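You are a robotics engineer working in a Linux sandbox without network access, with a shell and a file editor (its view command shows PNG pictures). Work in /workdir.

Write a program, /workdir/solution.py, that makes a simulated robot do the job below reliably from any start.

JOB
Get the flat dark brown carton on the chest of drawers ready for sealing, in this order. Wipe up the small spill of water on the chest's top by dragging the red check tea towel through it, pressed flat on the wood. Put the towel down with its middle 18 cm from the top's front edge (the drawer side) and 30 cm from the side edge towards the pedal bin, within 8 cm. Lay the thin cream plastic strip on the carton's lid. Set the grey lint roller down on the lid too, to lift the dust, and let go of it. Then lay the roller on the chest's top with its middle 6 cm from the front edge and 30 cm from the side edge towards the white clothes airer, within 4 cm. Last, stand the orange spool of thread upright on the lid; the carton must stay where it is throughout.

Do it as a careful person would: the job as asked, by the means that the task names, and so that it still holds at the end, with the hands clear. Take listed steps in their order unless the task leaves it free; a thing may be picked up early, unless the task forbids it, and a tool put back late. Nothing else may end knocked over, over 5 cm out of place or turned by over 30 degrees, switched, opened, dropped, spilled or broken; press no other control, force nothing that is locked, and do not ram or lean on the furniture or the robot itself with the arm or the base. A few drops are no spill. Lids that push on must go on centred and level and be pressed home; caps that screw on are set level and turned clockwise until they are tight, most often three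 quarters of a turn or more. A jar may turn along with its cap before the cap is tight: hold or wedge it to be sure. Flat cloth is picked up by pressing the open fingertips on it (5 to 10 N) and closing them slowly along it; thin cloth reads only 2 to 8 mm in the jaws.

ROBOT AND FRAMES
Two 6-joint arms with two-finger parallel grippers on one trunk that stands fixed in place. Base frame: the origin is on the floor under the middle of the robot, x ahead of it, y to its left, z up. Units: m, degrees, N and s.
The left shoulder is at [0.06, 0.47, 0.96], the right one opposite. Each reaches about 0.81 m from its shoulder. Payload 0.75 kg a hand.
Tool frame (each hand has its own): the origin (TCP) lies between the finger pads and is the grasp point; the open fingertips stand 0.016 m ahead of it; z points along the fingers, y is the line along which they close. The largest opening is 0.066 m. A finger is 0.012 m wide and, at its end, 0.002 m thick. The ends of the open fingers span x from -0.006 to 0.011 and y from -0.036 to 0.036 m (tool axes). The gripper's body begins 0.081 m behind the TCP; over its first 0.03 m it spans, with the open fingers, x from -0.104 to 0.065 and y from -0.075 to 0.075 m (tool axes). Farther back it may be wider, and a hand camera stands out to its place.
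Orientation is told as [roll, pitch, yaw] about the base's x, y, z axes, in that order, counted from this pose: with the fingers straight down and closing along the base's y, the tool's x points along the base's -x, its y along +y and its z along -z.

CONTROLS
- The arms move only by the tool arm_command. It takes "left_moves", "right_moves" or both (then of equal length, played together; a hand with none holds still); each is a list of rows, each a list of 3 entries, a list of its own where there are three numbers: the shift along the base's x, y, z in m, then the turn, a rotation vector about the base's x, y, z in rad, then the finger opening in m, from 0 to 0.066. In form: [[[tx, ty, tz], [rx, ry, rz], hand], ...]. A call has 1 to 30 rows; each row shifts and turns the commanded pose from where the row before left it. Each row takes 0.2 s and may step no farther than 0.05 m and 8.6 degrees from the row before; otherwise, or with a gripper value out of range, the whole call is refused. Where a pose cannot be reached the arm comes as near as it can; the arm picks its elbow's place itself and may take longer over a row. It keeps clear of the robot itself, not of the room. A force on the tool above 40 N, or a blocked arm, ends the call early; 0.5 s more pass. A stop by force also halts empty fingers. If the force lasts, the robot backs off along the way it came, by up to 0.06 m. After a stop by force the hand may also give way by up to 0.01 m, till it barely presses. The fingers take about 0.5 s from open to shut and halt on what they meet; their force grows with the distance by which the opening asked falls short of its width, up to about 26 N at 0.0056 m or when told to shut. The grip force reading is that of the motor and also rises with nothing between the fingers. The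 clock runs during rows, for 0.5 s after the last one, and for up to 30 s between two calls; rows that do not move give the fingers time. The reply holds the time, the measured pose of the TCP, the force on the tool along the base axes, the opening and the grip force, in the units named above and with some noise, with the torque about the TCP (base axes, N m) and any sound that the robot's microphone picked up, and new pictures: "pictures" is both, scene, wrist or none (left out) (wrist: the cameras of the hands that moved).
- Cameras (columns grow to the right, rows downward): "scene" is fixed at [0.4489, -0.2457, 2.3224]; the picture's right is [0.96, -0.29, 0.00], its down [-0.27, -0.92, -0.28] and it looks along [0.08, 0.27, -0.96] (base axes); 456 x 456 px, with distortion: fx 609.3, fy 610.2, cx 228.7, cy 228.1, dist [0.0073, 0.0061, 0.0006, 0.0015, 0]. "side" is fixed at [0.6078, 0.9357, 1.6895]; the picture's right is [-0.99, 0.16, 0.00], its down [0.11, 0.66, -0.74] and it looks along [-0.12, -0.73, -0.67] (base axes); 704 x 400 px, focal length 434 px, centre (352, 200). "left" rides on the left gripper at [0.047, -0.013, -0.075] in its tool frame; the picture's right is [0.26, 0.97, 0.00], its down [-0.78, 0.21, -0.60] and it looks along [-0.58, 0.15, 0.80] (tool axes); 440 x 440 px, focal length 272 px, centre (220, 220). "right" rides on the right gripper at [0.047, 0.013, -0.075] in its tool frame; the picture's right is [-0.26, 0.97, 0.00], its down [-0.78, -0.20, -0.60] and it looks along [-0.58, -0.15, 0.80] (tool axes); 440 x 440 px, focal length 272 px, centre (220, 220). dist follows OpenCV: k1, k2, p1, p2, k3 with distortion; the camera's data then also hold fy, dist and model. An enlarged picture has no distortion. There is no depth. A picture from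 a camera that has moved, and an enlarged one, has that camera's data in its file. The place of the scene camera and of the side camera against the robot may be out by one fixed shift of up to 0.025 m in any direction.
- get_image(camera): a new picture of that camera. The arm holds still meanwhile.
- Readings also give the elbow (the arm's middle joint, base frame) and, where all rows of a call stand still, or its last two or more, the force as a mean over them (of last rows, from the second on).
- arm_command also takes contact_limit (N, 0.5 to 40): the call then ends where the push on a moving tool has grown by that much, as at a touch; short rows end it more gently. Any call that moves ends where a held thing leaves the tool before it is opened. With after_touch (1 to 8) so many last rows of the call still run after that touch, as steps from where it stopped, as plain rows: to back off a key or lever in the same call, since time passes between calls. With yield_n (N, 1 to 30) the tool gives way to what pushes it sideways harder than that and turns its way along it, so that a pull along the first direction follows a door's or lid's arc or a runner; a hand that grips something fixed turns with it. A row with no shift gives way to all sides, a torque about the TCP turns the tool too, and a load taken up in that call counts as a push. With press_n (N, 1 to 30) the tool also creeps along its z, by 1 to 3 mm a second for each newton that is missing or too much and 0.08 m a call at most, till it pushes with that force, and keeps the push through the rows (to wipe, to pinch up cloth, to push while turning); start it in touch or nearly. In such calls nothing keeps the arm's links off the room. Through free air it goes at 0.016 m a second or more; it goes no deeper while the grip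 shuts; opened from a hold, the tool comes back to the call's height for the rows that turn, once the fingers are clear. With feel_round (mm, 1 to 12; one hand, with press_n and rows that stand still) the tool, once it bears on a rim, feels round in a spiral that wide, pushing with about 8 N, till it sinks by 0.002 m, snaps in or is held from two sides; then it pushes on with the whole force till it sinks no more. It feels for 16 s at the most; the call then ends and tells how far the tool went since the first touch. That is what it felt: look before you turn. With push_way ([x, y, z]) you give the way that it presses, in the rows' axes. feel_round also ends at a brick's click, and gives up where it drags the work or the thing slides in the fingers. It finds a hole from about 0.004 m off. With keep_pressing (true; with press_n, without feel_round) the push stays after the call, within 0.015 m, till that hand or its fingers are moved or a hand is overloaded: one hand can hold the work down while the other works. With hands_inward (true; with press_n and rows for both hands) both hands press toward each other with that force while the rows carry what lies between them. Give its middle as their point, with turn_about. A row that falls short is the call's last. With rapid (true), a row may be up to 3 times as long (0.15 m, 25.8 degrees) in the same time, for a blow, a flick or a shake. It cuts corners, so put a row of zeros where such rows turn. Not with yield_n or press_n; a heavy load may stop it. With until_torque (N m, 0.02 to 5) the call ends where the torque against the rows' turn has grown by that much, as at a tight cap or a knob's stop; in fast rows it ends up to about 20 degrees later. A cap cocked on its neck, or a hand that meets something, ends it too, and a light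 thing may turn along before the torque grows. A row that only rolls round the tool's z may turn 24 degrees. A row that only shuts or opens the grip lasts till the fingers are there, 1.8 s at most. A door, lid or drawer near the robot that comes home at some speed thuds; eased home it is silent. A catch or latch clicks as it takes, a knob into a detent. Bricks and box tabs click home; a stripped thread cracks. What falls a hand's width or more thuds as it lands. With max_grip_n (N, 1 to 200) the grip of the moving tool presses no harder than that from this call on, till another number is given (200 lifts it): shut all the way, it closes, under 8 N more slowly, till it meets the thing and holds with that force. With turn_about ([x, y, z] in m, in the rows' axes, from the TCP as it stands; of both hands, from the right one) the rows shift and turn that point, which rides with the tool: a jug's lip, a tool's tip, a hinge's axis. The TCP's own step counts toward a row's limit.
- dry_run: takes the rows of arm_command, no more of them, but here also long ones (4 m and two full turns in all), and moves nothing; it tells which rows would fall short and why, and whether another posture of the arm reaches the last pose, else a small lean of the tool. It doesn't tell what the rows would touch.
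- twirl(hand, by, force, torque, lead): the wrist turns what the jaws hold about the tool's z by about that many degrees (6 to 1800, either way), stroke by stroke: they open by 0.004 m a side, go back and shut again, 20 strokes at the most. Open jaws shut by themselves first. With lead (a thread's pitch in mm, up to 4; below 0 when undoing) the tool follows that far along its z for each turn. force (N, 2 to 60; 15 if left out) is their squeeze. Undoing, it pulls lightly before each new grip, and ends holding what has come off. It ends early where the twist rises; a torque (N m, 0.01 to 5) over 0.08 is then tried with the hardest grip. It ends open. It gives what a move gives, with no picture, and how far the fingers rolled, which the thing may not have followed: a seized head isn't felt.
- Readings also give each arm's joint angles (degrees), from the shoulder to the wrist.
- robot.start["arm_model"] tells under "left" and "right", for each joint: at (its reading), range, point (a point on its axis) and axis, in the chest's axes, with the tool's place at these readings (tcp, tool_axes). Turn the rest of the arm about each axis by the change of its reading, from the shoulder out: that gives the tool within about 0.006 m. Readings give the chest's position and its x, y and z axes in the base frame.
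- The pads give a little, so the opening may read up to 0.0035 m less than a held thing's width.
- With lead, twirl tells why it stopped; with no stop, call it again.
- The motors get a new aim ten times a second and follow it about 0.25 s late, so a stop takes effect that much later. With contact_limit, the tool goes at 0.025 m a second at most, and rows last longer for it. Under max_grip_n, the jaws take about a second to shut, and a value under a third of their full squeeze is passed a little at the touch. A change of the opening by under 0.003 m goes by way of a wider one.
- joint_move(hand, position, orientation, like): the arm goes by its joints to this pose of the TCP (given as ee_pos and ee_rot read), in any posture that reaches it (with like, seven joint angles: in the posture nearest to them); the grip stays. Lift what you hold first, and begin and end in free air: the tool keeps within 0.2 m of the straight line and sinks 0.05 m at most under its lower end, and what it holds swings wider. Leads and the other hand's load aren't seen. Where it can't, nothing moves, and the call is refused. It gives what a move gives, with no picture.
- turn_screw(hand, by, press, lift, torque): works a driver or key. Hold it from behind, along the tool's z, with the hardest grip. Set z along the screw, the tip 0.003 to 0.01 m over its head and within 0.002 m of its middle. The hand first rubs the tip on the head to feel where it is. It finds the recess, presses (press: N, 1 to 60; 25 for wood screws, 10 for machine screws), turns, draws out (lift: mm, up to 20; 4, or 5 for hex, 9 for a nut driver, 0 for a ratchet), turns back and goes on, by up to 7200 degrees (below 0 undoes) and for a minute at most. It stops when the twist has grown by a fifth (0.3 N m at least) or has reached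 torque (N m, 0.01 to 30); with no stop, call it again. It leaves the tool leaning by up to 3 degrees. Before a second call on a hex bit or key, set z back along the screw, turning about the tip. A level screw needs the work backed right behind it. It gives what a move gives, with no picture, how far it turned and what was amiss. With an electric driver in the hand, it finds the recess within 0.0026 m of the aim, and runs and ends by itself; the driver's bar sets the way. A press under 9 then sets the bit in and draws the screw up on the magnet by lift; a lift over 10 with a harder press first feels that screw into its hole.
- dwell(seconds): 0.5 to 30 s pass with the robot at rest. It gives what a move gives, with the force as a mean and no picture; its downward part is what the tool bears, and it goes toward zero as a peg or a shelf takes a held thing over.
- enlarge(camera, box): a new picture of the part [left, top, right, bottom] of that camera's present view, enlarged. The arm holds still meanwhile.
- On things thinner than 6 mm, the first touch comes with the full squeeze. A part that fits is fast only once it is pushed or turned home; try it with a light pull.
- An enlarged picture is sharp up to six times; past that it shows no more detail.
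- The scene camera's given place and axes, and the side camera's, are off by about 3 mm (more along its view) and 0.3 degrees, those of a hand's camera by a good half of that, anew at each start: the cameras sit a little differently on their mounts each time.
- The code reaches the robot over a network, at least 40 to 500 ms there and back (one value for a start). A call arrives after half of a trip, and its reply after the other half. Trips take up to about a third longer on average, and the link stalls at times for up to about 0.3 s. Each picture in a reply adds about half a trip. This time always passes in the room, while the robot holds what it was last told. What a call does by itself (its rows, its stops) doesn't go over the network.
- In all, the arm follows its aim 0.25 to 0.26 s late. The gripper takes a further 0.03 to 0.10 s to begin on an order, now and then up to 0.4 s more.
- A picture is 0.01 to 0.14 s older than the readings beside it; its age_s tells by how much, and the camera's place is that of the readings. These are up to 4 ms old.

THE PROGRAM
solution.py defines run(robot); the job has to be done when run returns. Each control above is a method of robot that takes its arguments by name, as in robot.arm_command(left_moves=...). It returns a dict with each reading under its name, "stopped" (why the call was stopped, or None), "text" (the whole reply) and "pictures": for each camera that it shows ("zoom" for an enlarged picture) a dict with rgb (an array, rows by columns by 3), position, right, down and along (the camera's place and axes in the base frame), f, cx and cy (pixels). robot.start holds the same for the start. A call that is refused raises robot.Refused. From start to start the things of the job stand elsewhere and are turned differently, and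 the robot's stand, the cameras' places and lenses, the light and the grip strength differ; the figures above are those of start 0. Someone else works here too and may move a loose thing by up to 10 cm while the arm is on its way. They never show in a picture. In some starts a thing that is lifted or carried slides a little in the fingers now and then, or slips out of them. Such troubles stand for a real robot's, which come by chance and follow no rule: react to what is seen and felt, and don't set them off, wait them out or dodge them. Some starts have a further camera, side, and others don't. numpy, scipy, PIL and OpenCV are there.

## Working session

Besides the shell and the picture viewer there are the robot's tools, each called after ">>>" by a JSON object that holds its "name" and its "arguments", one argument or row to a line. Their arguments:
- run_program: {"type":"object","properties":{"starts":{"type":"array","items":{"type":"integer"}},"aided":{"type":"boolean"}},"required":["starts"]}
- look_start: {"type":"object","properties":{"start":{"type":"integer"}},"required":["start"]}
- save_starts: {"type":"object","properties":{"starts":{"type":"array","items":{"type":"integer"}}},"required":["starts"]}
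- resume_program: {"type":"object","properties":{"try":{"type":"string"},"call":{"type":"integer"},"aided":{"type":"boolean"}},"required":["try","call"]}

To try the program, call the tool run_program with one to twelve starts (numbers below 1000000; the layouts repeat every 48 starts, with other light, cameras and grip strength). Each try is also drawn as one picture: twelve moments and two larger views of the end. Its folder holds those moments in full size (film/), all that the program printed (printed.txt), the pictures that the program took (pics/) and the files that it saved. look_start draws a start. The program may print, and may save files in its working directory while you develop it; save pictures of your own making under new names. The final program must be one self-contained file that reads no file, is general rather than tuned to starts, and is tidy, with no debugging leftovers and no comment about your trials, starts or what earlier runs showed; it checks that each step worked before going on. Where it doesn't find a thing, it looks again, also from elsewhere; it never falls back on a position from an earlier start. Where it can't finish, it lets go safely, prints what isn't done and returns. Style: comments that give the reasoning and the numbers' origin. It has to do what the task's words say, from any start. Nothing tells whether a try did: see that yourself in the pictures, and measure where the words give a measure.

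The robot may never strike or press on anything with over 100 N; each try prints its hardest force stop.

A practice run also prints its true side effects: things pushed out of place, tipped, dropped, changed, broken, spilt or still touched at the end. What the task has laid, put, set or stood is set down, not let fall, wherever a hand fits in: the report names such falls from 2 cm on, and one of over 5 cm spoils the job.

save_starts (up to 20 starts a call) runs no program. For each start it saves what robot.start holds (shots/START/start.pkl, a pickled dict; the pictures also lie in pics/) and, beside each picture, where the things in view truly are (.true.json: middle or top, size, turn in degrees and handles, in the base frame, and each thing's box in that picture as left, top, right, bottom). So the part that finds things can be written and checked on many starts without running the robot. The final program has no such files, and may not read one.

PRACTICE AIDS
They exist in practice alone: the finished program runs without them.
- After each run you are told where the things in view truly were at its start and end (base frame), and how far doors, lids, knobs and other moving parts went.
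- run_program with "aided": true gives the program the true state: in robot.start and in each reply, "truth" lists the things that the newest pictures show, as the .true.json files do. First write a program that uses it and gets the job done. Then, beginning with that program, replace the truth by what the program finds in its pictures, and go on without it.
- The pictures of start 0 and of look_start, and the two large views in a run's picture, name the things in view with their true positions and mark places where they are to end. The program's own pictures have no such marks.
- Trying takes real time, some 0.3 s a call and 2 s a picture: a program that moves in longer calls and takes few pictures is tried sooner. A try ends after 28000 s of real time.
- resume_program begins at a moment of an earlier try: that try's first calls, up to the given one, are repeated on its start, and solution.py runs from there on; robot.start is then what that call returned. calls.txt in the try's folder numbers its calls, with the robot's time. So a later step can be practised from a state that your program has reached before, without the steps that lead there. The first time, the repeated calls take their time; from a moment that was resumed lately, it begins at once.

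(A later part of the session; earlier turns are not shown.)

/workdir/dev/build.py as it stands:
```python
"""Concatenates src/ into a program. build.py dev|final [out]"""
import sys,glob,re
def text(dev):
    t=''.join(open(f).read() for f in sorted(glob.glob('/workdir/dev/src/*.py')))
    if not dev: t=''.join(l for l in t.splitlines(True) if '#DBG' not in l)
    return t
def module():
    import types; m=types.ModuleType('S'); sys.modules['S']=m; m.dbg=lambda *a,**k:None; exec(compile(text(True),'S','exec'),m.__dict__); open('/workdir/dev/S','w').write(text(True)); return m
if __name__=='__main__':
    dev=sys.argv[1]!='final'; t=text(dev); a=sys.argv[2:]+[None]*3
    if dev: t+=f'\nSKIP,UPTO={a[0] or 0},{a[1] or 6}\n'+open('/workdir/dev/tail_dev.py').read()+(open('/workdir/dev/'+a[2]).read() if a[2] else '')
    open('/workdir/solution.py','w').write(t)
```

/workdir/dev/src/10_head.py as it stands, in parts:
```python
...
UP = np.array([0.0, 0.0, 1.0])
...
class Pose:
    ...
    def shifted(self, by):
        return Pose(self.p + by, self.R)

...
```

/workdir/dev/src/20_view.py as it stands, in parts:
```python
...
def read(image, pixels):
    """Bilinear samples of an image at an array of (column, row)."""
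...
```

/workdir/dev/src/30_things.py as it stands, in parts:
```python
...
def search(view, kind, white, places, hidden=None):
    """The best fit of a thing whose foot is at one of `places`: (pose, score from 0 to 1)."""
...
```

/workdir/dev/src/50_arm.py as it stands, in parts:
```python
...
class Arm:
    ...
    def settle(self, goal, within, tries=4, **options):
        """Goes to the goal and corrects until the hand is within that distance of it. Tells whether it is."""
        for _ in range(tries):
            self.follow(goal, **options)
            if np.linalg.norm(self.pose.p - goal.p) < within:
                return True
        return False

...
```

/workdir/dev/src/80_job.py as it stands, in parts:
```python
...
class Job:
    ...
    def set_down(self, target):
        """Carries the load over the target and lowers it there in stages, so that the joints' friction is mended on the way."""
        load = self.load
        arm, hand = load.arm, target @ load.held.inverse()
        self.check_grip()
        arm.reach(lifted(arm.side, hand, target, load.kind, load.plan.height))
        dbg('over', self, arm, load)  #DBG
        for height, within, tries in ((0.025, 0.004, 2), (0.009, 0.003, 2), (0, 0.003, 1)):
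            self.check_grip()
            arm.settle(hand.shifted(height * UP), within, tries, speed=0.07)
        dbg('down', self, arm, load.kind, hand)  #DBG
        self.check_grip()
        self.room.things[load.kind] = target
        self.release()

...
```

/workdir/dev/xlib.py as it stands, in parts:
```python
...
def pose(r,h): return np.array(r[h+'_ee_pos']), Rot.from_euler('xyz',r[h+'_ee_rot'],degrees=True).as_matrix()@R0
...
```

```bash
cd /workdir/dev; cat > grasps.py <<'EOF'
import re,glob,sys,numpy as np
R=[]
for f in sorted(g for p in sys.argv[1:] for g in glob.glob(f'/workdir/runs/{p}_*/log.txt')):
    L=open(f).read().splitlines(); on=False
    for i,l in enumerate(L):
        if ' plan ' in l: m=re.search(r'plan (\w+) (\w+) .*c(\d+) g(\d+) x(-?\d+) t(\d+) l(\d+)',l); plan=m.groups() if m else None
        if '  closed' in l and plan:
            m=re.search(r'IN\[(.*?)\]t(\d+)',L[i-1]); z=re.search(r'mv . \d+ \[(.*?)\]',L[i-1])
            if not m: continue
            on=True; a=np.array(m.group(1).split(),float); gap=float(l.split()[3]); b=a; tz=0
        elif on and ' mv ' in l:
            m=re.search(r'IN\[(.*?)\]t(\d+)',l)
            if m: b=np.array(m.group(1).split(),float); tz=int(m.group(2))
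        elif on and ('down off' in l or 'LOST' in l):
            on=False; t=np.radians(int(plan[5])); d=min((a[2]+s*a[0]*np.tan(t) for s in(1,-1)),key=lambda d:abs(d-(10 if plan[0]=='strip' else 0)))
            R.append((plan[0],d,f.split('/')[3].replace('start',''),plan[1][0],*plan[2:],gap,a,np.linalg.norm(b-a),tz,'LOST' in l))
for k in('strip','roller'):
    Q=sorted([r for r in R if r[0]==k],key=lambda r:-r[1]); print(k,len(Q),'depth pct',np.percentile([r[1] for r in Q],[0,25,50,75,100]).round(1))
    for r in Q:
        if r[-1] or r in Q[:8] or int(r[7])>=45 or r[-3]>4: print(f'  {r[2]:8s} {r[3]} d{r[1]:5.1f} c{r[4]} g{r[5]} x{r[6]} t{r[7]} l{r[8]} gap{r[9]} slid{r[-3]:.0f} tilt{r[-2]}','LOST' if r[-1] else '')
EOF
sed -i 's/r in Q\[:8\]/any(r is q for q in Q[:8])/' grasps.py; python grasps.py 015 027 028 029 030 035
```

```text
strip 83 depth pct [ 7.  12.8 15.4 21.8 36.2]
  028_62   l d 36.2 c24 g54 x75 t55 l4 gap0.0133 slid6 tilt3 
  035_220  l d 32.2 c15 g28 x72 t50 l4 gap0.0131 slid5 tilt3 
  028_62   r d 29.9 c31 g54 x-73 t32 l12 gap0.0 slid0 tilt0 LOST
  028_58   l d 27.0 c7 g54 x54 t45 l4 gap0.0129 slid6 tilt3 
  035_172  l d 26.9 c15 g28 x71 t50 l0 gap0.0129 slid5 tilt1 
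  029_110  l d 26.0 c23 g54 x75 t55 l4 gap0.0131 slid3 tilt2 
  030_144  l d 25.2 c14 g54 x71 t50 l0 gap0.0131 slid2 tilt0 
  015_5    l d 25.0 c8 g54 x75 t45 l0 gap0.0132 slid5 tilt1 
  028_65   r d 24.6 c9 g54 x-73 t50 l4 gap0.0131 slid4 tilt2 
  035_204  l d 24.3 c24 g42 x74 t50 l0 gap0.0131 slid6 tilt1 
  027_54   r d 24.1 c27 g34 x-54 t46 l8 gap0.0132 slid2 tilt6 
  029_106  l d 24.0 c7 g42 x54 t45 l4 gap0.0131 slid7 tilt4 
  030_149  l d 24.0 c8 g42 x33 t45 l4 gap0.0131 slid3 tilt4 
  028_22   l d 23.9 c12 g34 x74 t50 l0 gap0.0127 slid2 tilt0 
  027_30   l d 23.4 c6 g54 x73 t40 l0 gap0.0132 slid4 tilt0 
  027_22   l d 23.3 c12 g34 x74 t50 l0 gap0.0125 slid4 tilt1 
  029_104  r d 23.0 c6 g54 x-34 t45 l4 gap0.0133 slid2 tilt3 
  027_24   l d 22.3 c12 g34 x72 t50 l4 gap0.0131 slid4 tilt3 
  030_161  l d 22.1 c44 g42 x72 t50 l4 gap0.013 slid4 tilt4 
  015_16   r d 21.9 c17 g42 x-52 t32 l12 gap0.0133 slid5 tilt7 
  029_131  r d 21.7 c10 g54 x-73 t50 l4 gap0.0132 slid4 tilt3 
  028_65   l d 21.3 c29 g54 x67 t30 l0 gap0.0134 slid4 tilt2 
  035_254  r d 17.6 c29 g34 x-69 t26 l8 gap0.0135 slid5 tilt5 
  029_113  l d 17.6 c33 g34 x67 t26 l8 gap0.0132 slid4 tilt6 
  028_83   l d 17.4 c20 g54 x30 t35 l4 gap0.0131 slid5 tilt6 
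  029_108  l d 17.2 c24 g54 x75 t55 l4 gap0.0129 slid119 tilt2 LOST
  015_17   r d 17.1 c19 g28 x-69 t32 l12 gap0.0134 slid6 tilt9 
  028_57   l d 16.8 c11 g54 x74 t50 l0 gap0.0132 slid5 tilt0 
  015_19   r d 16.2 c14 g28 x-69 t31 l8 gap0.0126 slid7 tilt9 
  030_163  r d 15.4 c16 g28 x-69 t32 l12 gap0.0133 slid7 tilt10 
  028_61   r d 15.3 c6 g34 x23 t11 l4 gap0.0131 slid5 tilt1 
  030_156  l d 15.1 c16 g42 x46 t20 l0 gap0.0129 slid37 tilt0 LOST
  027_60   r d 15.0 c6 g54 x-54 t45 l4 gap0.0129 slid8 tilt1 
  028_83   r d 15.0 c16 g54 x-71 t60 l4 gap0.0129 slid2 tilt4 
  015_15   r d 14.6 c10 g54 x-69 t30 l0 gap0.0131 slid6 tilt1 
  029_131  l d 14.2 c18 g42 x50 t35 l4 gap0.0129 slid8 tilt5 
  028_29   r d 13.4 c13 g28 x-46 t23 l12 gap0.0132 slid5 tilt12 
  035_268  r d 13.1 c15 g34 x-66 t21 l8 gap0.0132 slid5 tilt7 
  029_104  l d 12.8 c20 g54 x67 t30 l0 gap0.0131 slid10 tilt0 
  035_223  r d 12.7 c41 g28 x-47 t25 l4 gap0.0128 slid118 tilt0 LOST
  027_27   r d 12.6 c3 g54 x45 t20 l0 gap0.0131 slid5 tilt1 
  035_221  r d 12.3 c11 g28 x-66 t21 l8 gap0.0127 slid4 tilt8 
  030_151  r d 11.9 c19 g28 x-68 t28 l12 gap0.0129 slid5 tilt12 
  030_155  r d 10.8 c6 g54 x-12 t40 l4 gap0.0128 slid6 tilt1 
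  030_156  r d 10.0 c9 g28 x-53 t45 l4 gap0.0131 slid8 tilt1 
  027_33   r d 10.0 c11 g34 x-66 t21 l8 gap0.0131 slid7 tilt6 
  029_121  r d  9.9 c17 g28 x-48 t28 l12 gap0.0131 slid5 tilt10 
  029_107  r d  8.9 c20 g28 x-44 t19 l12 gap0.0133 slid6 tilt13 
  027_32   r d  7.9 c7 g28 x-4 t17 l8 gap0.0139 slid8 tilt4 
  035_219  r d  7.4 c11 g28 x-24 t17 l8 gap0.013 slid9 tilt9 
  035_210  r d  7.0 c12 g28 x-46 t23 l12 gap0.0129 slid6 tilt9 
roller 171 depth pct [-15.8  -1.    2.2   7.6  18.3]
  028_50   r d 18.3 c16 g65 x16 t38 l24 gap0.0508 slid4 tilt14 
  029_122  r d 18.0 c14 g65 x16 t38 l24 gap0.0511 slid1 tilt7 
  029_110  r d 15.9 c13 g65 x16 t42 l24 gap0.051 slid2 tilt18 
  015_17   r d 15.5 c10 g65 x16 t38 l24 gap0.0507 slid3 tilt2 
  028_49   r d 15.4 c8 g65 x16 t38 l24 gap0.051 slid1 tilt1 
  028_56   r d 15.2 c8 g65 x16 t38 l24 gap0.051 slid1 tilt3 
  028_55   r d 14.5 c14 g65 x16 t38 l24 gap0.051 slid4 tilt16 
  015_4    l d 14.0 c8 g65 x16 t38 l24 gap0.0511 slid1 tilt2 
  029_117  r d 13.6 c14 g65 x16 t42 l24 gap0.0512 slid6 tilt3 
  030_161  r d 13.4 c33 g66 x15 t50 l24 gap0.0512 slid12 tilt2 
  030_158  r d 12.5 c15 g65 x14 t46 l24 gap0.0509 slid2 tilt1 
  028_83   l d 12.4 c11 g66 x60 t55 l0 gap0.0504 slid5 tilt0 
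  015_11   r d 11.8 c8 g65 x16 t38 l24 gap0.051 slid6 tilt2 
  015_16   r d 11.2 c15 g65 x16 t38 l24 gap0.0508 slid5 tilt1 
  015_21   r d 10.7 c15 g66 x15 t46 l24 gap0.051 slid2 tilt3 
  030_151  r d 10.2 c14 g65 x16 t38 l24 gap0.0509 slid6 tilt1 
  035_220  l d 10.0 c8 g66 x60 t45 l0 gap0.0505 slid3 tilt18 
  015_17   r d  9.8 c25 g66 x15 t46 l24 gap0.051 slid2 tilt1 
  015_31   r d  9.7 c13 g65 x15 t46 l24 gap0.051 slid0 tilt3 
  028_62   r d  9.6 c14 g66 x15 t46 l24 gap0.0509 slid2 tilt1 
  028_65   l d  9.2 c12 g66 x63 t52 l16 gap0.0505 slid4 tilt2 
  015_5    l d  8.9 c4 g66 x19 t34 l16 gap0.0503 slid7 tilt0 
  027_33   r d  8.7 c10 g65 x16 t38 l24 gap0.0509 slid9 tilt2 
  030_161  r d  8.6 c15 g65 x14 t46 l24 gap0.0511 slid8 tilt0 
  028_58   l d  8.5 c10 g65 x17 t34 l16 gap0.0504 slid7 tilt0 
  015_31   r d  8.3 c24 g66 x15 t50 l24 gap0.0508 slid1 tilt4 
  027_22   l d  7.7 c6 g66 x60 t50 l0 gap0.0506 slid4 tilt0 
  029_106  l d  7.2 c10 g65 x17 t34 l16 gap0.0506 slid5 tilt0 
  015_11   r d  7.1 c16 g65 x16 t38 l24 gap0.0516 slid4 tilt2 
  028_65   l d  6.7 c31 g66 x60 t50 l0 gap0.0499 slid3 tilt1 
  035_219  r d  6.6 c2 g65 x20 t17 l16 gap0.0505 slid5 tilt21 
  015_4    l d  6.1 c22 g66 x19 t34 l16 gap0.0502 slid5 tilt1 
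  015_18   l d  6.1 c10 g66 x35 t21 l8 gap0.0505 slid12 tilt1 
  030_163  l d  5.8 c19 g66 x20 t31 l8 gap0.0496 slid4 tilt0 
  035_268  l d  5.5 c22 g65 x19 t38 l16 gap0.0504 slid7 tilt1 
  015_15   l d  5.5 c8 g66 x60 t46 l8 gap0.0494 slid3 tilt0 
  027_24   l d  5.0 c6 g66 x60 t45 l0 gap0.0508 slid6 tilt0 
  030_177  r d  4.6 c4 g66 x33 t34 l16 gap0.0505 slid5 tilt1 
  028_83   l d  4.6 c32 g66 x61 t43 l16 gap0.0507 slid5 tilt0 
  030_156  l d  4.5 c25 g66 x60 t50 l0 gap0.0505 slid124 tilt19 LOST
  030_144  l d  4.3 c7 g66 x60 t50 l0 gap0.0506 slid6 tilt1 
  029_110  l d  3.9 c30 g66 x64 t54 l24 gap0.0507 slid6 tilt1 
  015_19   l d  3.6 c18 g66 x20 t31 l8 gap0.049 slid4 tilt0 
  028_22   l d  3.5 c6 g66 x60 t46 l8 gap0.05 slid3 tilt0 
  035_220  l d  3.3 c21 g66 x61 t38 l16 gap0.0503 slid24 tilt21 
  027_23   l d  3.2 c15 g66 x20 t26 l8 gap0.05 slid5 tilt1 
  027_28   l d  2.6 c20 g66 x19 t38 l16 gap0.0505 slid5 tilt1 
  030_149  l d  2.6 c11 g66 x20 t31 l8 gap0.0497 slid11 tilt0 
  030_144  l d  2.6 c23 g65 x60 t41 l8 gap0.0504 slid8 tilt1 
  028_61   r d  2.5 c4 g66 x35 t10 l0 gap0.0508 slid7 tilt0 
  035_172  l d  2.4 c8 g66 x60 t46 l8 gap0.0499 slid4 tilt0 
  028_62   l d  2.3 c31 g66 x64 t54 l24 gap0.0508 slid7 tilt1 
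  029_131  r d  2.2 c15 g65 x61 t47 l16 gap0.0506 slid3 tilt2 
  035_291  r d  2.2 c4 g66 x35 t5 l0 gap0.0497 slid5 tilt2 
  035_289  l d  2.0 c18 g66 x35 t26 l8 gap0.0488 slid5 tilt0 
  029_131  r d  1.9 c23 g66 x60 t55 l0 gap0.0505 slid2 tilt0 
  035_210  l d  1.7 c12 g66 x35 t21 l8 gap0.0503 slid14 tilt1 
  028_22   l d  1.5 c17 g65 x60 t46 l8 gap0.0495 slid4 tilt0 
  029_117  l d  1.5 c35 g66 x50 t52 l16 gap0.051 slid2 tilt1 
  027_22   l d  1.5 c15 g66 x60 t46 l8 gap0.0498 slid5 tilt1 
  029_127  l d  1.2 c13 g66 x60 t55 l0 gap0.0507 slid1 tilt2 
  027_34   l d  1.1 c16 g66 x35 t20 l0 gap0.0505 slid10 tilt1 
  029_127  l d  1.0 c28 g66 x35 t5 l0 gap0.0496 slid6 tilt1 
  029_113  r d  0.9 c22 g65 x60 t50 l0 gap0.0506 slid2 tilt2 
  030_149  l d  0.9 c5 g65 x20 t30 l0 gap0.0497 slid12 tilt0 
  035_204  l d  0.8 c15 g65 x60 t60 l8 gap0.0507 slid6 tilt1 
  030_155  l d  0.8 c21 g66 x20 t31 l8 gap0.0492 slid13 tilt9 
  029_104  l d  0.8 c15 g66 x20 t26 l8 gap0.0495 slid9 tilt1 
  027_60   l d  0.8 c26 g66 x60 t50 l0 gap0.0503 slid2 tilt0 
  027_54   r d  0.3 c31 g65 x64 t54 l24 gap0.0508 slid3 tilt2 
  035_172  l d  0.2 c21 g66 x61 t38 l16 gap0.0507 slid7 tilt0 
  028_61   r d  0.1 c6 g66 x50 t21 l8 gap0.0502 slid5 tilt1 
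  030_169  l d  0.1 c15 g66 x50 t26 l8 gap0.0491 slid8 tilt0 
  030_156  l d -0.0 c29 g66 x61 t47 l16 gap0.0504 slid3 tilt18 
  035_243  r d -0.1 c3 g66 x35 t10 l0 gap0.0495 slid6 tilt0 
  027_30   l d -0.1 c9 g66 x60 t36 l8 gap0.049 slid8 tilt1 
  030_177  l d -0.1 c14 g66 x20 t21 l8 gap0.0497 slid7 tilt3 
  035_221  l d -0.2 c7 g65 x20 t21 l8 gap0.0492 slid5 tilt1 
  028_49   l d -0.2 c16 g66 x20 t26 l8 gap0.0494 slid6 tilt1 
  028_57   l d -0.4 c18 g66 x60 t41 l8 gap0.051 slid13 tilt0 
  035_219  r d -0.4 c7 g66 x19 t25 l16 gap0.0502 slid10 tilt3 
  030_158  l d -0.4 c32 g66 x64 t54 l24 gap0.0508 slid5 tilt2 
  027_24   l d -0.8 c18 g65 x61 t43 l16 gap0.0507 slid10 tilt0 
  029_113  l d -0.9 c30 g65 x36 t22 l16 gap0.0506 slid5 tilt1 
  015_5    l d -1.1 c11 g66 x20 t30 l0 gap0.048 slid11 tilt1 
  029_102  r d -1.2 c32 g65 x64 t54 l24 gap0.0509 slid4 tilt2 
  035_204  l d -1.3 c3 g66 x20 t26 l8 gap0.0488 slid12 tilt2 
  035_219  r d -1.5 c2 g65 x50 t17 l8 gap0.0494 slid122 tilt23 LOST
  029_102  l d -1.6 c37 g65 x60 t46 l8 gap0.0497 slid1 tilt1 
  027_54   r d -1.7 c14 g65 x65 t46 l24 gap0.0511 slid1 tilt3 
  029_121  l d -1.8 c13 g66 x51 t25 l16 gap0.0493 slid6 tilt1 
  035_254  l d -1.9 c30 g66 x60 t60 l8 gap0.0509 slid3 tilt135 
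  015_31   l d -1.9 c27 g66 x35 t26 l8 gap0.0489 slid6 tilt1 
  028_57   l d -2.0 c6 g66 x60 t45 l0 gap0.0505 slid6 tilt0 
  035_204  l d -2.2 c31 g65 x60 t50 l8 gap0.0507 slid5 tilt0 
  015_15   l d -2.8 c23 g66 x61 t43 l16 gap0.0506 slid7 tilt0 
  028_29   l d -2.9 c6 g66 x35 t17 l8 gap0.0477 slid7 tilt0 
  027_32   l d -3.3 c5 g66 x35 t21 l8 gap0.0512 slid6 tilt1 
  035_223  r d -3.7 c19 g65 x66 t46 l24 gap0.0509 slid1 tilt1 
  035_243  r d -3.9 c5 g66 x50 t17 l8 gap0.0493 slid4 tilt0 
  029_127  l d -4.6 c30 g66 x60 t50 l8 gap0.0498 slid4 tilt0 
  029_102  r d -4.6 c15 g65 x65 t46 l24 gap0.0511 slid2 tilt2 
  029_131  l d -4.9 c27 g65 x51 t25 l16 gap0.0506 slid9 tilt1 
  015_21   l d -5.1 c33 g66 x60 t57 l16 gap0.0504 slid3 tilt0 
  035_254  l d -5.6 c31 g66 x64 t54 l24 gap0.0512 slid28 tilt7 LOST
  035_223  r d -5.8 c34 g66 x65 t46 l24 gap0.0511 slid1 tilt4 
  035_291  r d -5.8 c6 g66 x50 t17 l8 gap0.0488 slid4 tilt1 
  027_33   r d -6.0 c4 g65 x20 t30 l0 gap0.0507 slid8 tilt1 
  029_107  r d -6.2 c28 g66 x65 t54 l24 gap0.0508 slid8 tilt1 
  015_3    r d -6.6 c6 g66 x50 t31 l8 gap0.0497 slid5 tilt1 
  027_33   l d -7.5 c11 g66 x35 t21 l8 gap0.049 slid9 tilt1 
  027_32   r d -8.8 c2 g65 x20 t26 l8 gap0.0502 slid7 tilt2 
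  030_147  r d -8.8 c6 g66 x50 t17 l8 gap0.0486 slid6 tilt2 
  027_32   r d-12.8 c5 g66 x20 t26 l8 gap0.05 slid6 tilt1 
```

```bash
f=/workdir/runs/035_start220/log.txt; n=$(grep -n "STOP.*force" $f | head -1 | cut -d: -f1); sed -n "$((n-22)),$((n+16))p" $f | grep -v find | cut -c1-250
```

```text
103 136.3     mv l 21 [22 454 182] e[-2 4 5] 1.3d F [-12, -13, -9] g 0.0659 r0.543    
104 137.9     mv l 5 [35 393 91] e[1 5 -8] 1.9d F [13, 12, 2] g 0.0659 r0.467   IN[-60 6 130]t0y78 
105 137.9   hover roller 90 0.92  moved [-5 -9 1] err[-4 -0 1] -0deg tilt0
106 139.2     mv l 3 [32 370 88] e[-0 0 0] 0.4d F [13, 11, 2] g 0.0659 r0.448   IN[-47 4 113]t0y78 
107 140.3     mv l 3 [34 353 64] e[-1 0 -0] 0.2d F [13, 10, 1] g 0.0659 r0.429   IN[-47 4 83]t0y78 
108 140.3   hover roller 45 0.93  moved [0 1 1] err[-4 0 2] -0deg tilt0
109 141.6     mv l 3 [37 336 45] e[-0 -0 1] 0.3d F [12, 9, 1] g 0.0659 r0.414   IN[-46 4 57]t0y78 
110 141.6   hover roller 18 0.89  moved [1 1 0] err[-4 1 2] 0deg tilt0
111 142.8     mv l 2 [39 326 33] e[-1 -1 3] 0.7d F [8, 6, 2] g 0.0659 r0.404   IN[-46 3 41]t0y78 
112 143.5     mv l 1 [40 325 33] e[-0 -1 3] 0.7d F [5, 6, 7] g 0.0659 r0.404   IN[-46 2 41]t0y78 
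113 144.2     mv l 1 [40 325 33] e[-0 -1 3] 0.6d F [-4, -2, 6] g 0.0659 r0.404   IN[-45 2 41]t0y78 
113 144.2   at off(tool) [-3 1 -2] [33 265 26]y78.0 t0
114 146.1     mv l 5 [40 326 31]  F [-6, -1, 4] g 0.0503 r0.404   IN[-47 1 40]t0y78 
115 146.8     mv l 1 [40 326 31]  F [-5, -2, 4] g 0.0503 r0.404   IN[-47 1 40]t0y78 
115 146.8   closed 0.0503 [32 265 26]y78.0 t0
116 148.1     mv l 3 [39 326 51] e[-0 -0 -13] 2.0d F [1, 0, -10] g 0.0518 r0.418   IN[-30 3 55]t25y81 
117 149.4     mv l 4 [43 329 141] e[3 3 -2] 0.5d F [2, 1, -10] g 0.0505 r0.468   IN[-30 5 56]t23y81 
118 154.2     mv l 21 [82 -200 150] e[-3 -2 6] 3.1d F [-16, 18, -12] g 0.0505 r0.567   IN[-34 -5 57]t21y107 
119 154.2   over IN[-34 -5 57]t21y107 held [-48 -0 38]
120 155.4     mv l 3 [97 -215 129] e[-2 0 0] 0.2d F [-16, 17, -7] g 0.0505 r0.568   IN[-33 -5 57]t22y107 
121 156.5     mv l 2 [101 -218 127] e[2 -3 15] 2.1d F [11, -13, 18] g 0.0505 r0.564   IN[-32 -5 58]t21y107 
122 157.5     mv l 2 [101 -217 127] e[2 -2 14] 2.5d F [14, -20, 23] g 0.0505 r0.561   IN[-32 -6 58]t21y107 
123 158.6     mv l 2 [100 -217 127] e[2 -2 24] 2.9d F [9, -10, 7] g 0.0505 r0.560   IN[-33 -6 58]t21y107 STOP stopped in row 2 (left hand): the force on the tool passed its limit at 40 N (the readings are from after the stop); the commanded pose is n
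123 158.6   down off(tool) [-15 8 -17] [117 -276 101]y107.0 t21
124 160.3     mv l 4 [100 -216 127]  F [-10, 11, -7] g 0.058 r0.560   IN[-34 -6 57]t18y106 
125 161.5     mv l 3 [99 -216 142] e[-1 1 3] 0.3d F [-14, 16, -9] g 0.058 r0.566   IN[-25 -10 69]t18y106 
126 162.7     mv l 3 [99 -217 144] e[-1 -0 3] 0.4d F [-14, 14, -6] g 0.0661 r0.567   IN[-23 -10 70]t18y106 
127 164.0     mv l 4 [82 -192 168] e[5 -7 -18] 1.3d F [16, -18, 7] g 0.0661 r0.560   IN[-32 -7 108]t18y106 
128 166.6     mv l 10 [-258 -16 220] e[-2 1 20] 1.8d F [3, -14, 9] g 0.0661 r0.494    
132 166.6 survey towel [211 111] true [202 95 4]y t carton err[-1 -1 0] -1deg tilt0 [250 -260 37]y-180.0 t0 | strip [225 -248 81]y134.0 t0 | roller [116 -276 101]y106.0 t18 | spool [15 -358 21]y-82.0 t0 real358
132 166.6 done set the roller on the lid
132 166.6 plan roller left  c8 g66 x60 t45 l0 r0.54/0.44 >[50 -95 25] y80
133 170.5     mv l 10 [70 -132 174] e[-6 9 -3] 1.0d F [-13, 10, -7] g 0.0661 r0.518    
134 171.5     mv l 2 [83 -153 164] e[3 1 0] 0.2d F [-13, 13, -7] g 0.0661 r0.529   IN[-45 -1 135]t18y106 
135 171.5   hover roller 90 0.97  moved [5 -2 4] err[2 2 3] -0deg tilt18
136 172.8     mv l 3 [89 -165 158] e[0 -0 0] 0.2d F [-14, 13, -6] g 0.0661 r0.536   IN[-40 -3 121]t18y106 
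```

```bash
cd /workdir/dev; python - <<'EOF'
import re,glob,numpy as np
E=[]
for f in sorted(g for p in('027','028','029','030','035') for g in glob.glob(f'/workdir/runs/{p}_*/log.txt')):
    L=open(f).read().splitlines()
    for i,l in enumerate(L):
        if 'down off' in l:
            e=[int(re.search(r' e\[(.*?)\]',x).group(1).split()[2]) for x in L[i-2:i]]; E.append((*e,f.split('/')[3]))
A=np.array([e[:2] for e in E]); print(len(A),np.percentile(A,[0,50,90,99,100],axis=0)); print(sorted(E,reverse=True)[:8])
EOF
python - <<'EOF'
p='/workdir/dev/src/80_job.py'; t=open(p).read()
old='''            arm.settle(hand.shifted(height * UP), within, tries, speed=0.07)
'''
new=old+'''            # Friction leaves 0.004 m at most. More means that the thing has slid down in the fingers and landed early.
            if height < 0.01 and arm.pose.p[2] > hand.p[2] + height + 0.006:
                break
'''
assert old in t; open(p,'w').write(t.replace(old,new))
EOF
```

```text
266 [[-11.    -5.  ]
 [  0.     2.  ]
 [  2.     6.  ]
 [  6.    12.05]
 [ 14.    24.  ]]
[(14, 24, '035_start220'), (7, 16, '030_start155'), (6, 3, '030_start161'), (6, 3, '028_start50'), (5, 7, '028_start58'), (5, 7, '028_start29'), (5, 6, '028_start55'), (4, 14, '029_start113')]
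```

```bash
cd /workdir/dev; sed -i 's/Friction leaves 0.004 m at most. More means/Friction leaves up to 0.006 m. More means/; s/hand.p\[2\] + height + 0.006/hand.p[2] + height + 0.008/' src/80_job.py; python build.py final; cd /workdir; awk 'length>120{print FILENAME":"NR": "length}' solution.py | wc -l; wc -l solution.py; python - <<'EOF'
import ast,re
t=open('/workdir/solution.py').read(); tree=ast.parse(t)
names=[n.name for n in ast.walk(tree) if isinstance(n,(ast.FunctionDef,ast.ClassDef))]
names+=[x.id for n in tree.body if isinstance(n,ast.Assign) for tt in n.targets for x in ast.walk(tt) if isinstance(x,ast.Name)]
names+=[a.asname or a.name for n in tree.body if isinstance(n,(ast.Import,ast.ImportFrom)) for a in n.names]
print([n for n in set(names) if len(re.findall(r'\b'+n+r'\b',t))<2])
# unused locals and arguments
for f in ast.walk(tree):
    if isinstance(f,ast.FunctionDef):
        st={x.id for x in ast.walk(f) if isinstance(x,ast.Name) and isinstance(x.ctx,ast.Store)}|{a.arg for a in f.args.args}
        ld={x.id for x in ast.walk(f) if isinstance(x,ast.Name) and isinstance(x.ctx,ast.Load)}
        u=st-ld-{'_','self'}
        if u: print(f.name,u)
for i,l in enumerate(t.splitlines()):
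    if len(l)>120: print(i+1,len(l),l.strip()[:60])
EOF
python -m pyflakes solution.py 2>&1 | head
```

```text
41
1725 solution.py
['__matmul__', 'run', '__getitem__']
biggest {'count'}
205 127 light, wood = view.colour[..., LIGHT], np.clip(view.colour[.
212 123 inside, outside = (view.sample(wood, top(guess).world((rim +
225 125 guesses = best + grid(*[steps(width * 1.5, width / 2)] * 2, 
268 122 sharp: tuple = ()        # the edge_score that it reaches, a
288 137 lean=24, sharp=(0.72, 0.75), details=(rod(0.019, 0.0215, 0.0
302 123 at = np.interp((np.arange(count) + 0.5) / count * length.sum
465 127 reds, lights = (np.sort([ndimage.shift(np.where(weight > 0.6
612 127 """Goes to the goal, if any, at `speed` m/s or less and wait
621 123 rows.append([(way.p[k] - last.p).tolist(), Rotation.from_mat
643 129 """Settles among things. A short, slow move ends within 0.01
673 133 FINGER = np.array([[side * np.interp(z, (-0.054, -0.02, TIP)
675 123 BODY = np.vstack([grid((-0.03, 0.03), steps(0.076, 0.038), (
690 121 finger = np.vstack([finger, finger * (1, 0, 1) + (0, arm.gap
752 124 # A fit that is out by a square of the check also correlates
753 128 return twist, weighted @ J, correlation(seen[use], wanted[us
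759 122 twist, weight, match = max((self.align(view, hand, free, red
785 123 out = np.abs(np.float32(pose.R.T) @ columns - np.float32(pos
804 121 return np.vstack([grid(np.linspace(low[0], high[0], 7), (low
823 129 return Spots(Pose(np.tile(self.poses.p, (2, 1)), np.vstack([
861 123 airer = self.top.shifted(-self.top.R[:, 1] * (CHEST[1] / 2 +
869 127 """The level shift that takes a thing, as it is lifted, 0.01
958 121 higher = (hands.world(fingers(kind.width))[..., 2].reshape(l
970 124 stations = (hands.shifted(0.02 * UP), 1), (lifted(side, hand
988 123 """For the postures and the room on the way up from one end,
1120 127 yaw, tilt, lean, behind = grid(strip.yaw + np.array([0, 180]
1135 125 x, y, z, tilt = grid(np.arange(0.2, 0.6, 0.02), steps(0.8, 0
1141 122 cost = (Posture(side, hands).cost() + ((slant - 22 - tilt) /
1249 121 """Looks for the thing where it should be, then everywhere. 
1279 126 """The pose of a thing as the hand's camera sees it, or None
1306 132 covered = grow(self.room.towel, 0.01 / sheet.cell) | (view.s
1338 122 """Puts the scene camera where the arms have found it to be,
1495 125 places = np.array([corner] + [spill + (0, left) for left in 
1579 126 # Jaws that stay wide have caught on an edge, and empty ones
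1580 125 self.higher = 0 if self.load.gripped else np.clip(self.highe
1593 128 """Carries the load over the target and lowers it there in s
1609 129 """Opens slowly and draws the hand away. The jaws widen only
1673 121 return 0.005 - self.room.margin(kind, pose, True) if self.ro
1678 121 return np.linalg.norm((pose.p - self.room.at(ROLLER_GOAL))[:
1683 124 Step("lay the strip on the lid", lambda: self.move(STRIP, st
1684 129 Step("set the roller on the lid", lambda: self.move(ROLLER, 
1686 126 Step("stand the spool on the lid", lambda: self.move(SPOOL, 
python3.13: No module named pyflakes
```

```bash
cd /workdir/dev; ls; ls src; wc -l src/*; cat build.py; awk 'length>120 {print FILENAME": "FNR": "length}' src/*
```

```text
S
__pycache__
bak
build.py
carries.py
common.py
data.py
errmodel.py
fake.py
grasps.py
handerr.pkl
handerr.py
lg.sh
mkcal.py
mkscenes.py
mkset.py
mkset2.py
moves.py
overview.py
probes.pkl
sA.pkl
sB.pkl
sc.py
scenes.pkl
setA_c.pkl
setA_r.pkl
setB_c.pkl
setB_r.pkl
shifts.pkl
src
stats.py
t2.py
t_all.py
t_arm.py
t_cal.py
t_calq.py
t_chest.py
t_chest2.py
t_close.py
t_dbg.py
t_drop.py
t_edge.py
t_edge3.py
t_false.py
t_mem.py
t_moved.py
t_plan.py
t_prof.py
t_ray.py
t_reach.py
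t_sat.py
t_score.py
t_score2.py
t_score3.py
t_sight.py
t_sight2.py
t_sight3.py
t_slide.py
t_spill.py
t_spill0.py
t_spill2.py
t_spill3.py
t_things.py
t_tips.py
t_towel.py
t_z.py
tail_dev.py
v_held.py
v_hover.py
v_left.py
v_over.py
v_roller.py
v_spill.py
v_spool.py
v_towel.py
v_tw.py
wipeview.py
x_cal.py
x_nudge.py
x_pics.py
x_shape.py
xlib.py
10_head.py
20_view.py
30_things.py
50_arm.py
55_calib.py
60_plan.py
70_eyes.py
80_job.py
  105 src/10_head.py
  126 src/20_view.py
  237 src/30_things.py
  217 src/50_arm.py
   88 src/55_calib.py
  372 src/60_plan.py
  204 src/70_eyes.py
  398 src/80_job.py
 1747 total
"""Concatenates src/ into a program. build.py dev|final [out]"""
import sys,glob,re
def text(dev):
    t=''.join(open(f).read() for f in sorted(glob.glob('/workdir/dev/src/*.py')))
    if not dev: t=''.join(l for l in t.splitlines(True) if '#DBG' not in l)
    return t
def module():
    import types; m=types.ModuleType('S'); sys.modules['S']=m; m.dbg=lambda *a,**k:None; exec(compile(text(True),'S','exec'),m.__dict__); open('/workdir/dev/S','w').write(text(True)); return m
if __name__=='__main__':
    dev=sys.argv[1]!='final'; t=text(dev); a=sys.argv[2:]+[None]*3
    if dev: t+=f'\nSKIP,UPTO={a[0] or 0},{a[1] or 6}\n'+open('/workdir/dev/tail_dev.py').read()+(open('/workdir/dev/'+a[2]).read() if a[2] else '')
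    open('/workdir/solution.py','w').write(t)
src/20_view.py: 100: 127
src/20_view.py: 107: 123
src/20_view.py: 120: 125
src/30_things.py: 37: 122
src/30_things.py: 57: 137
src/30_things.py: 71: 123
src/30_things.py: 234: 127
src/50_arm.py: 144: 127
src/50_arm.py: 153: 123
src/50_arm.py: 176: 129
src/50_arm.py: 206: 133
src/50_arm.py: 208: 123
src/55_calib.py: 6: 121
src/55_calib.py: 68: 124
src/55_calib.py: 69: 128
src/55_calib.py: 75: 122
src/60_plan.py: 13: 123
src/60_plan.py: 32: 121
src/60_plan.py: 51: 129
src/60_plan.py: 89: 123
src/60_plan.py: 97: 127
src/60_plan.py: 186: 121
src/60_plan.py: 198: 124
src/60_plan.py: 216: 123
src/60_plan.py: 348: 127
src/60_plan.py: 363: 125
src/60_plan.py: 369: 122
src/70_eyes.py: 107: 121
src/70_eyes.py: 137: 126
src/70_eyes.py: 165: 132
src/70_eyes.py: 199: 122
src/80_job.py: 156: 125
src/80_job.py: 244: 126
src/80_job.py: 245: 125
src/80_job.py: 259: 128
src/80_job.py: 277: 129
src/80_job.py: 343: 121
src/80_job.py: 348: 121
src/80_job.py: 353: 124
src/80_job.py: 354: 129
src/80_job.py: 356: 126
```

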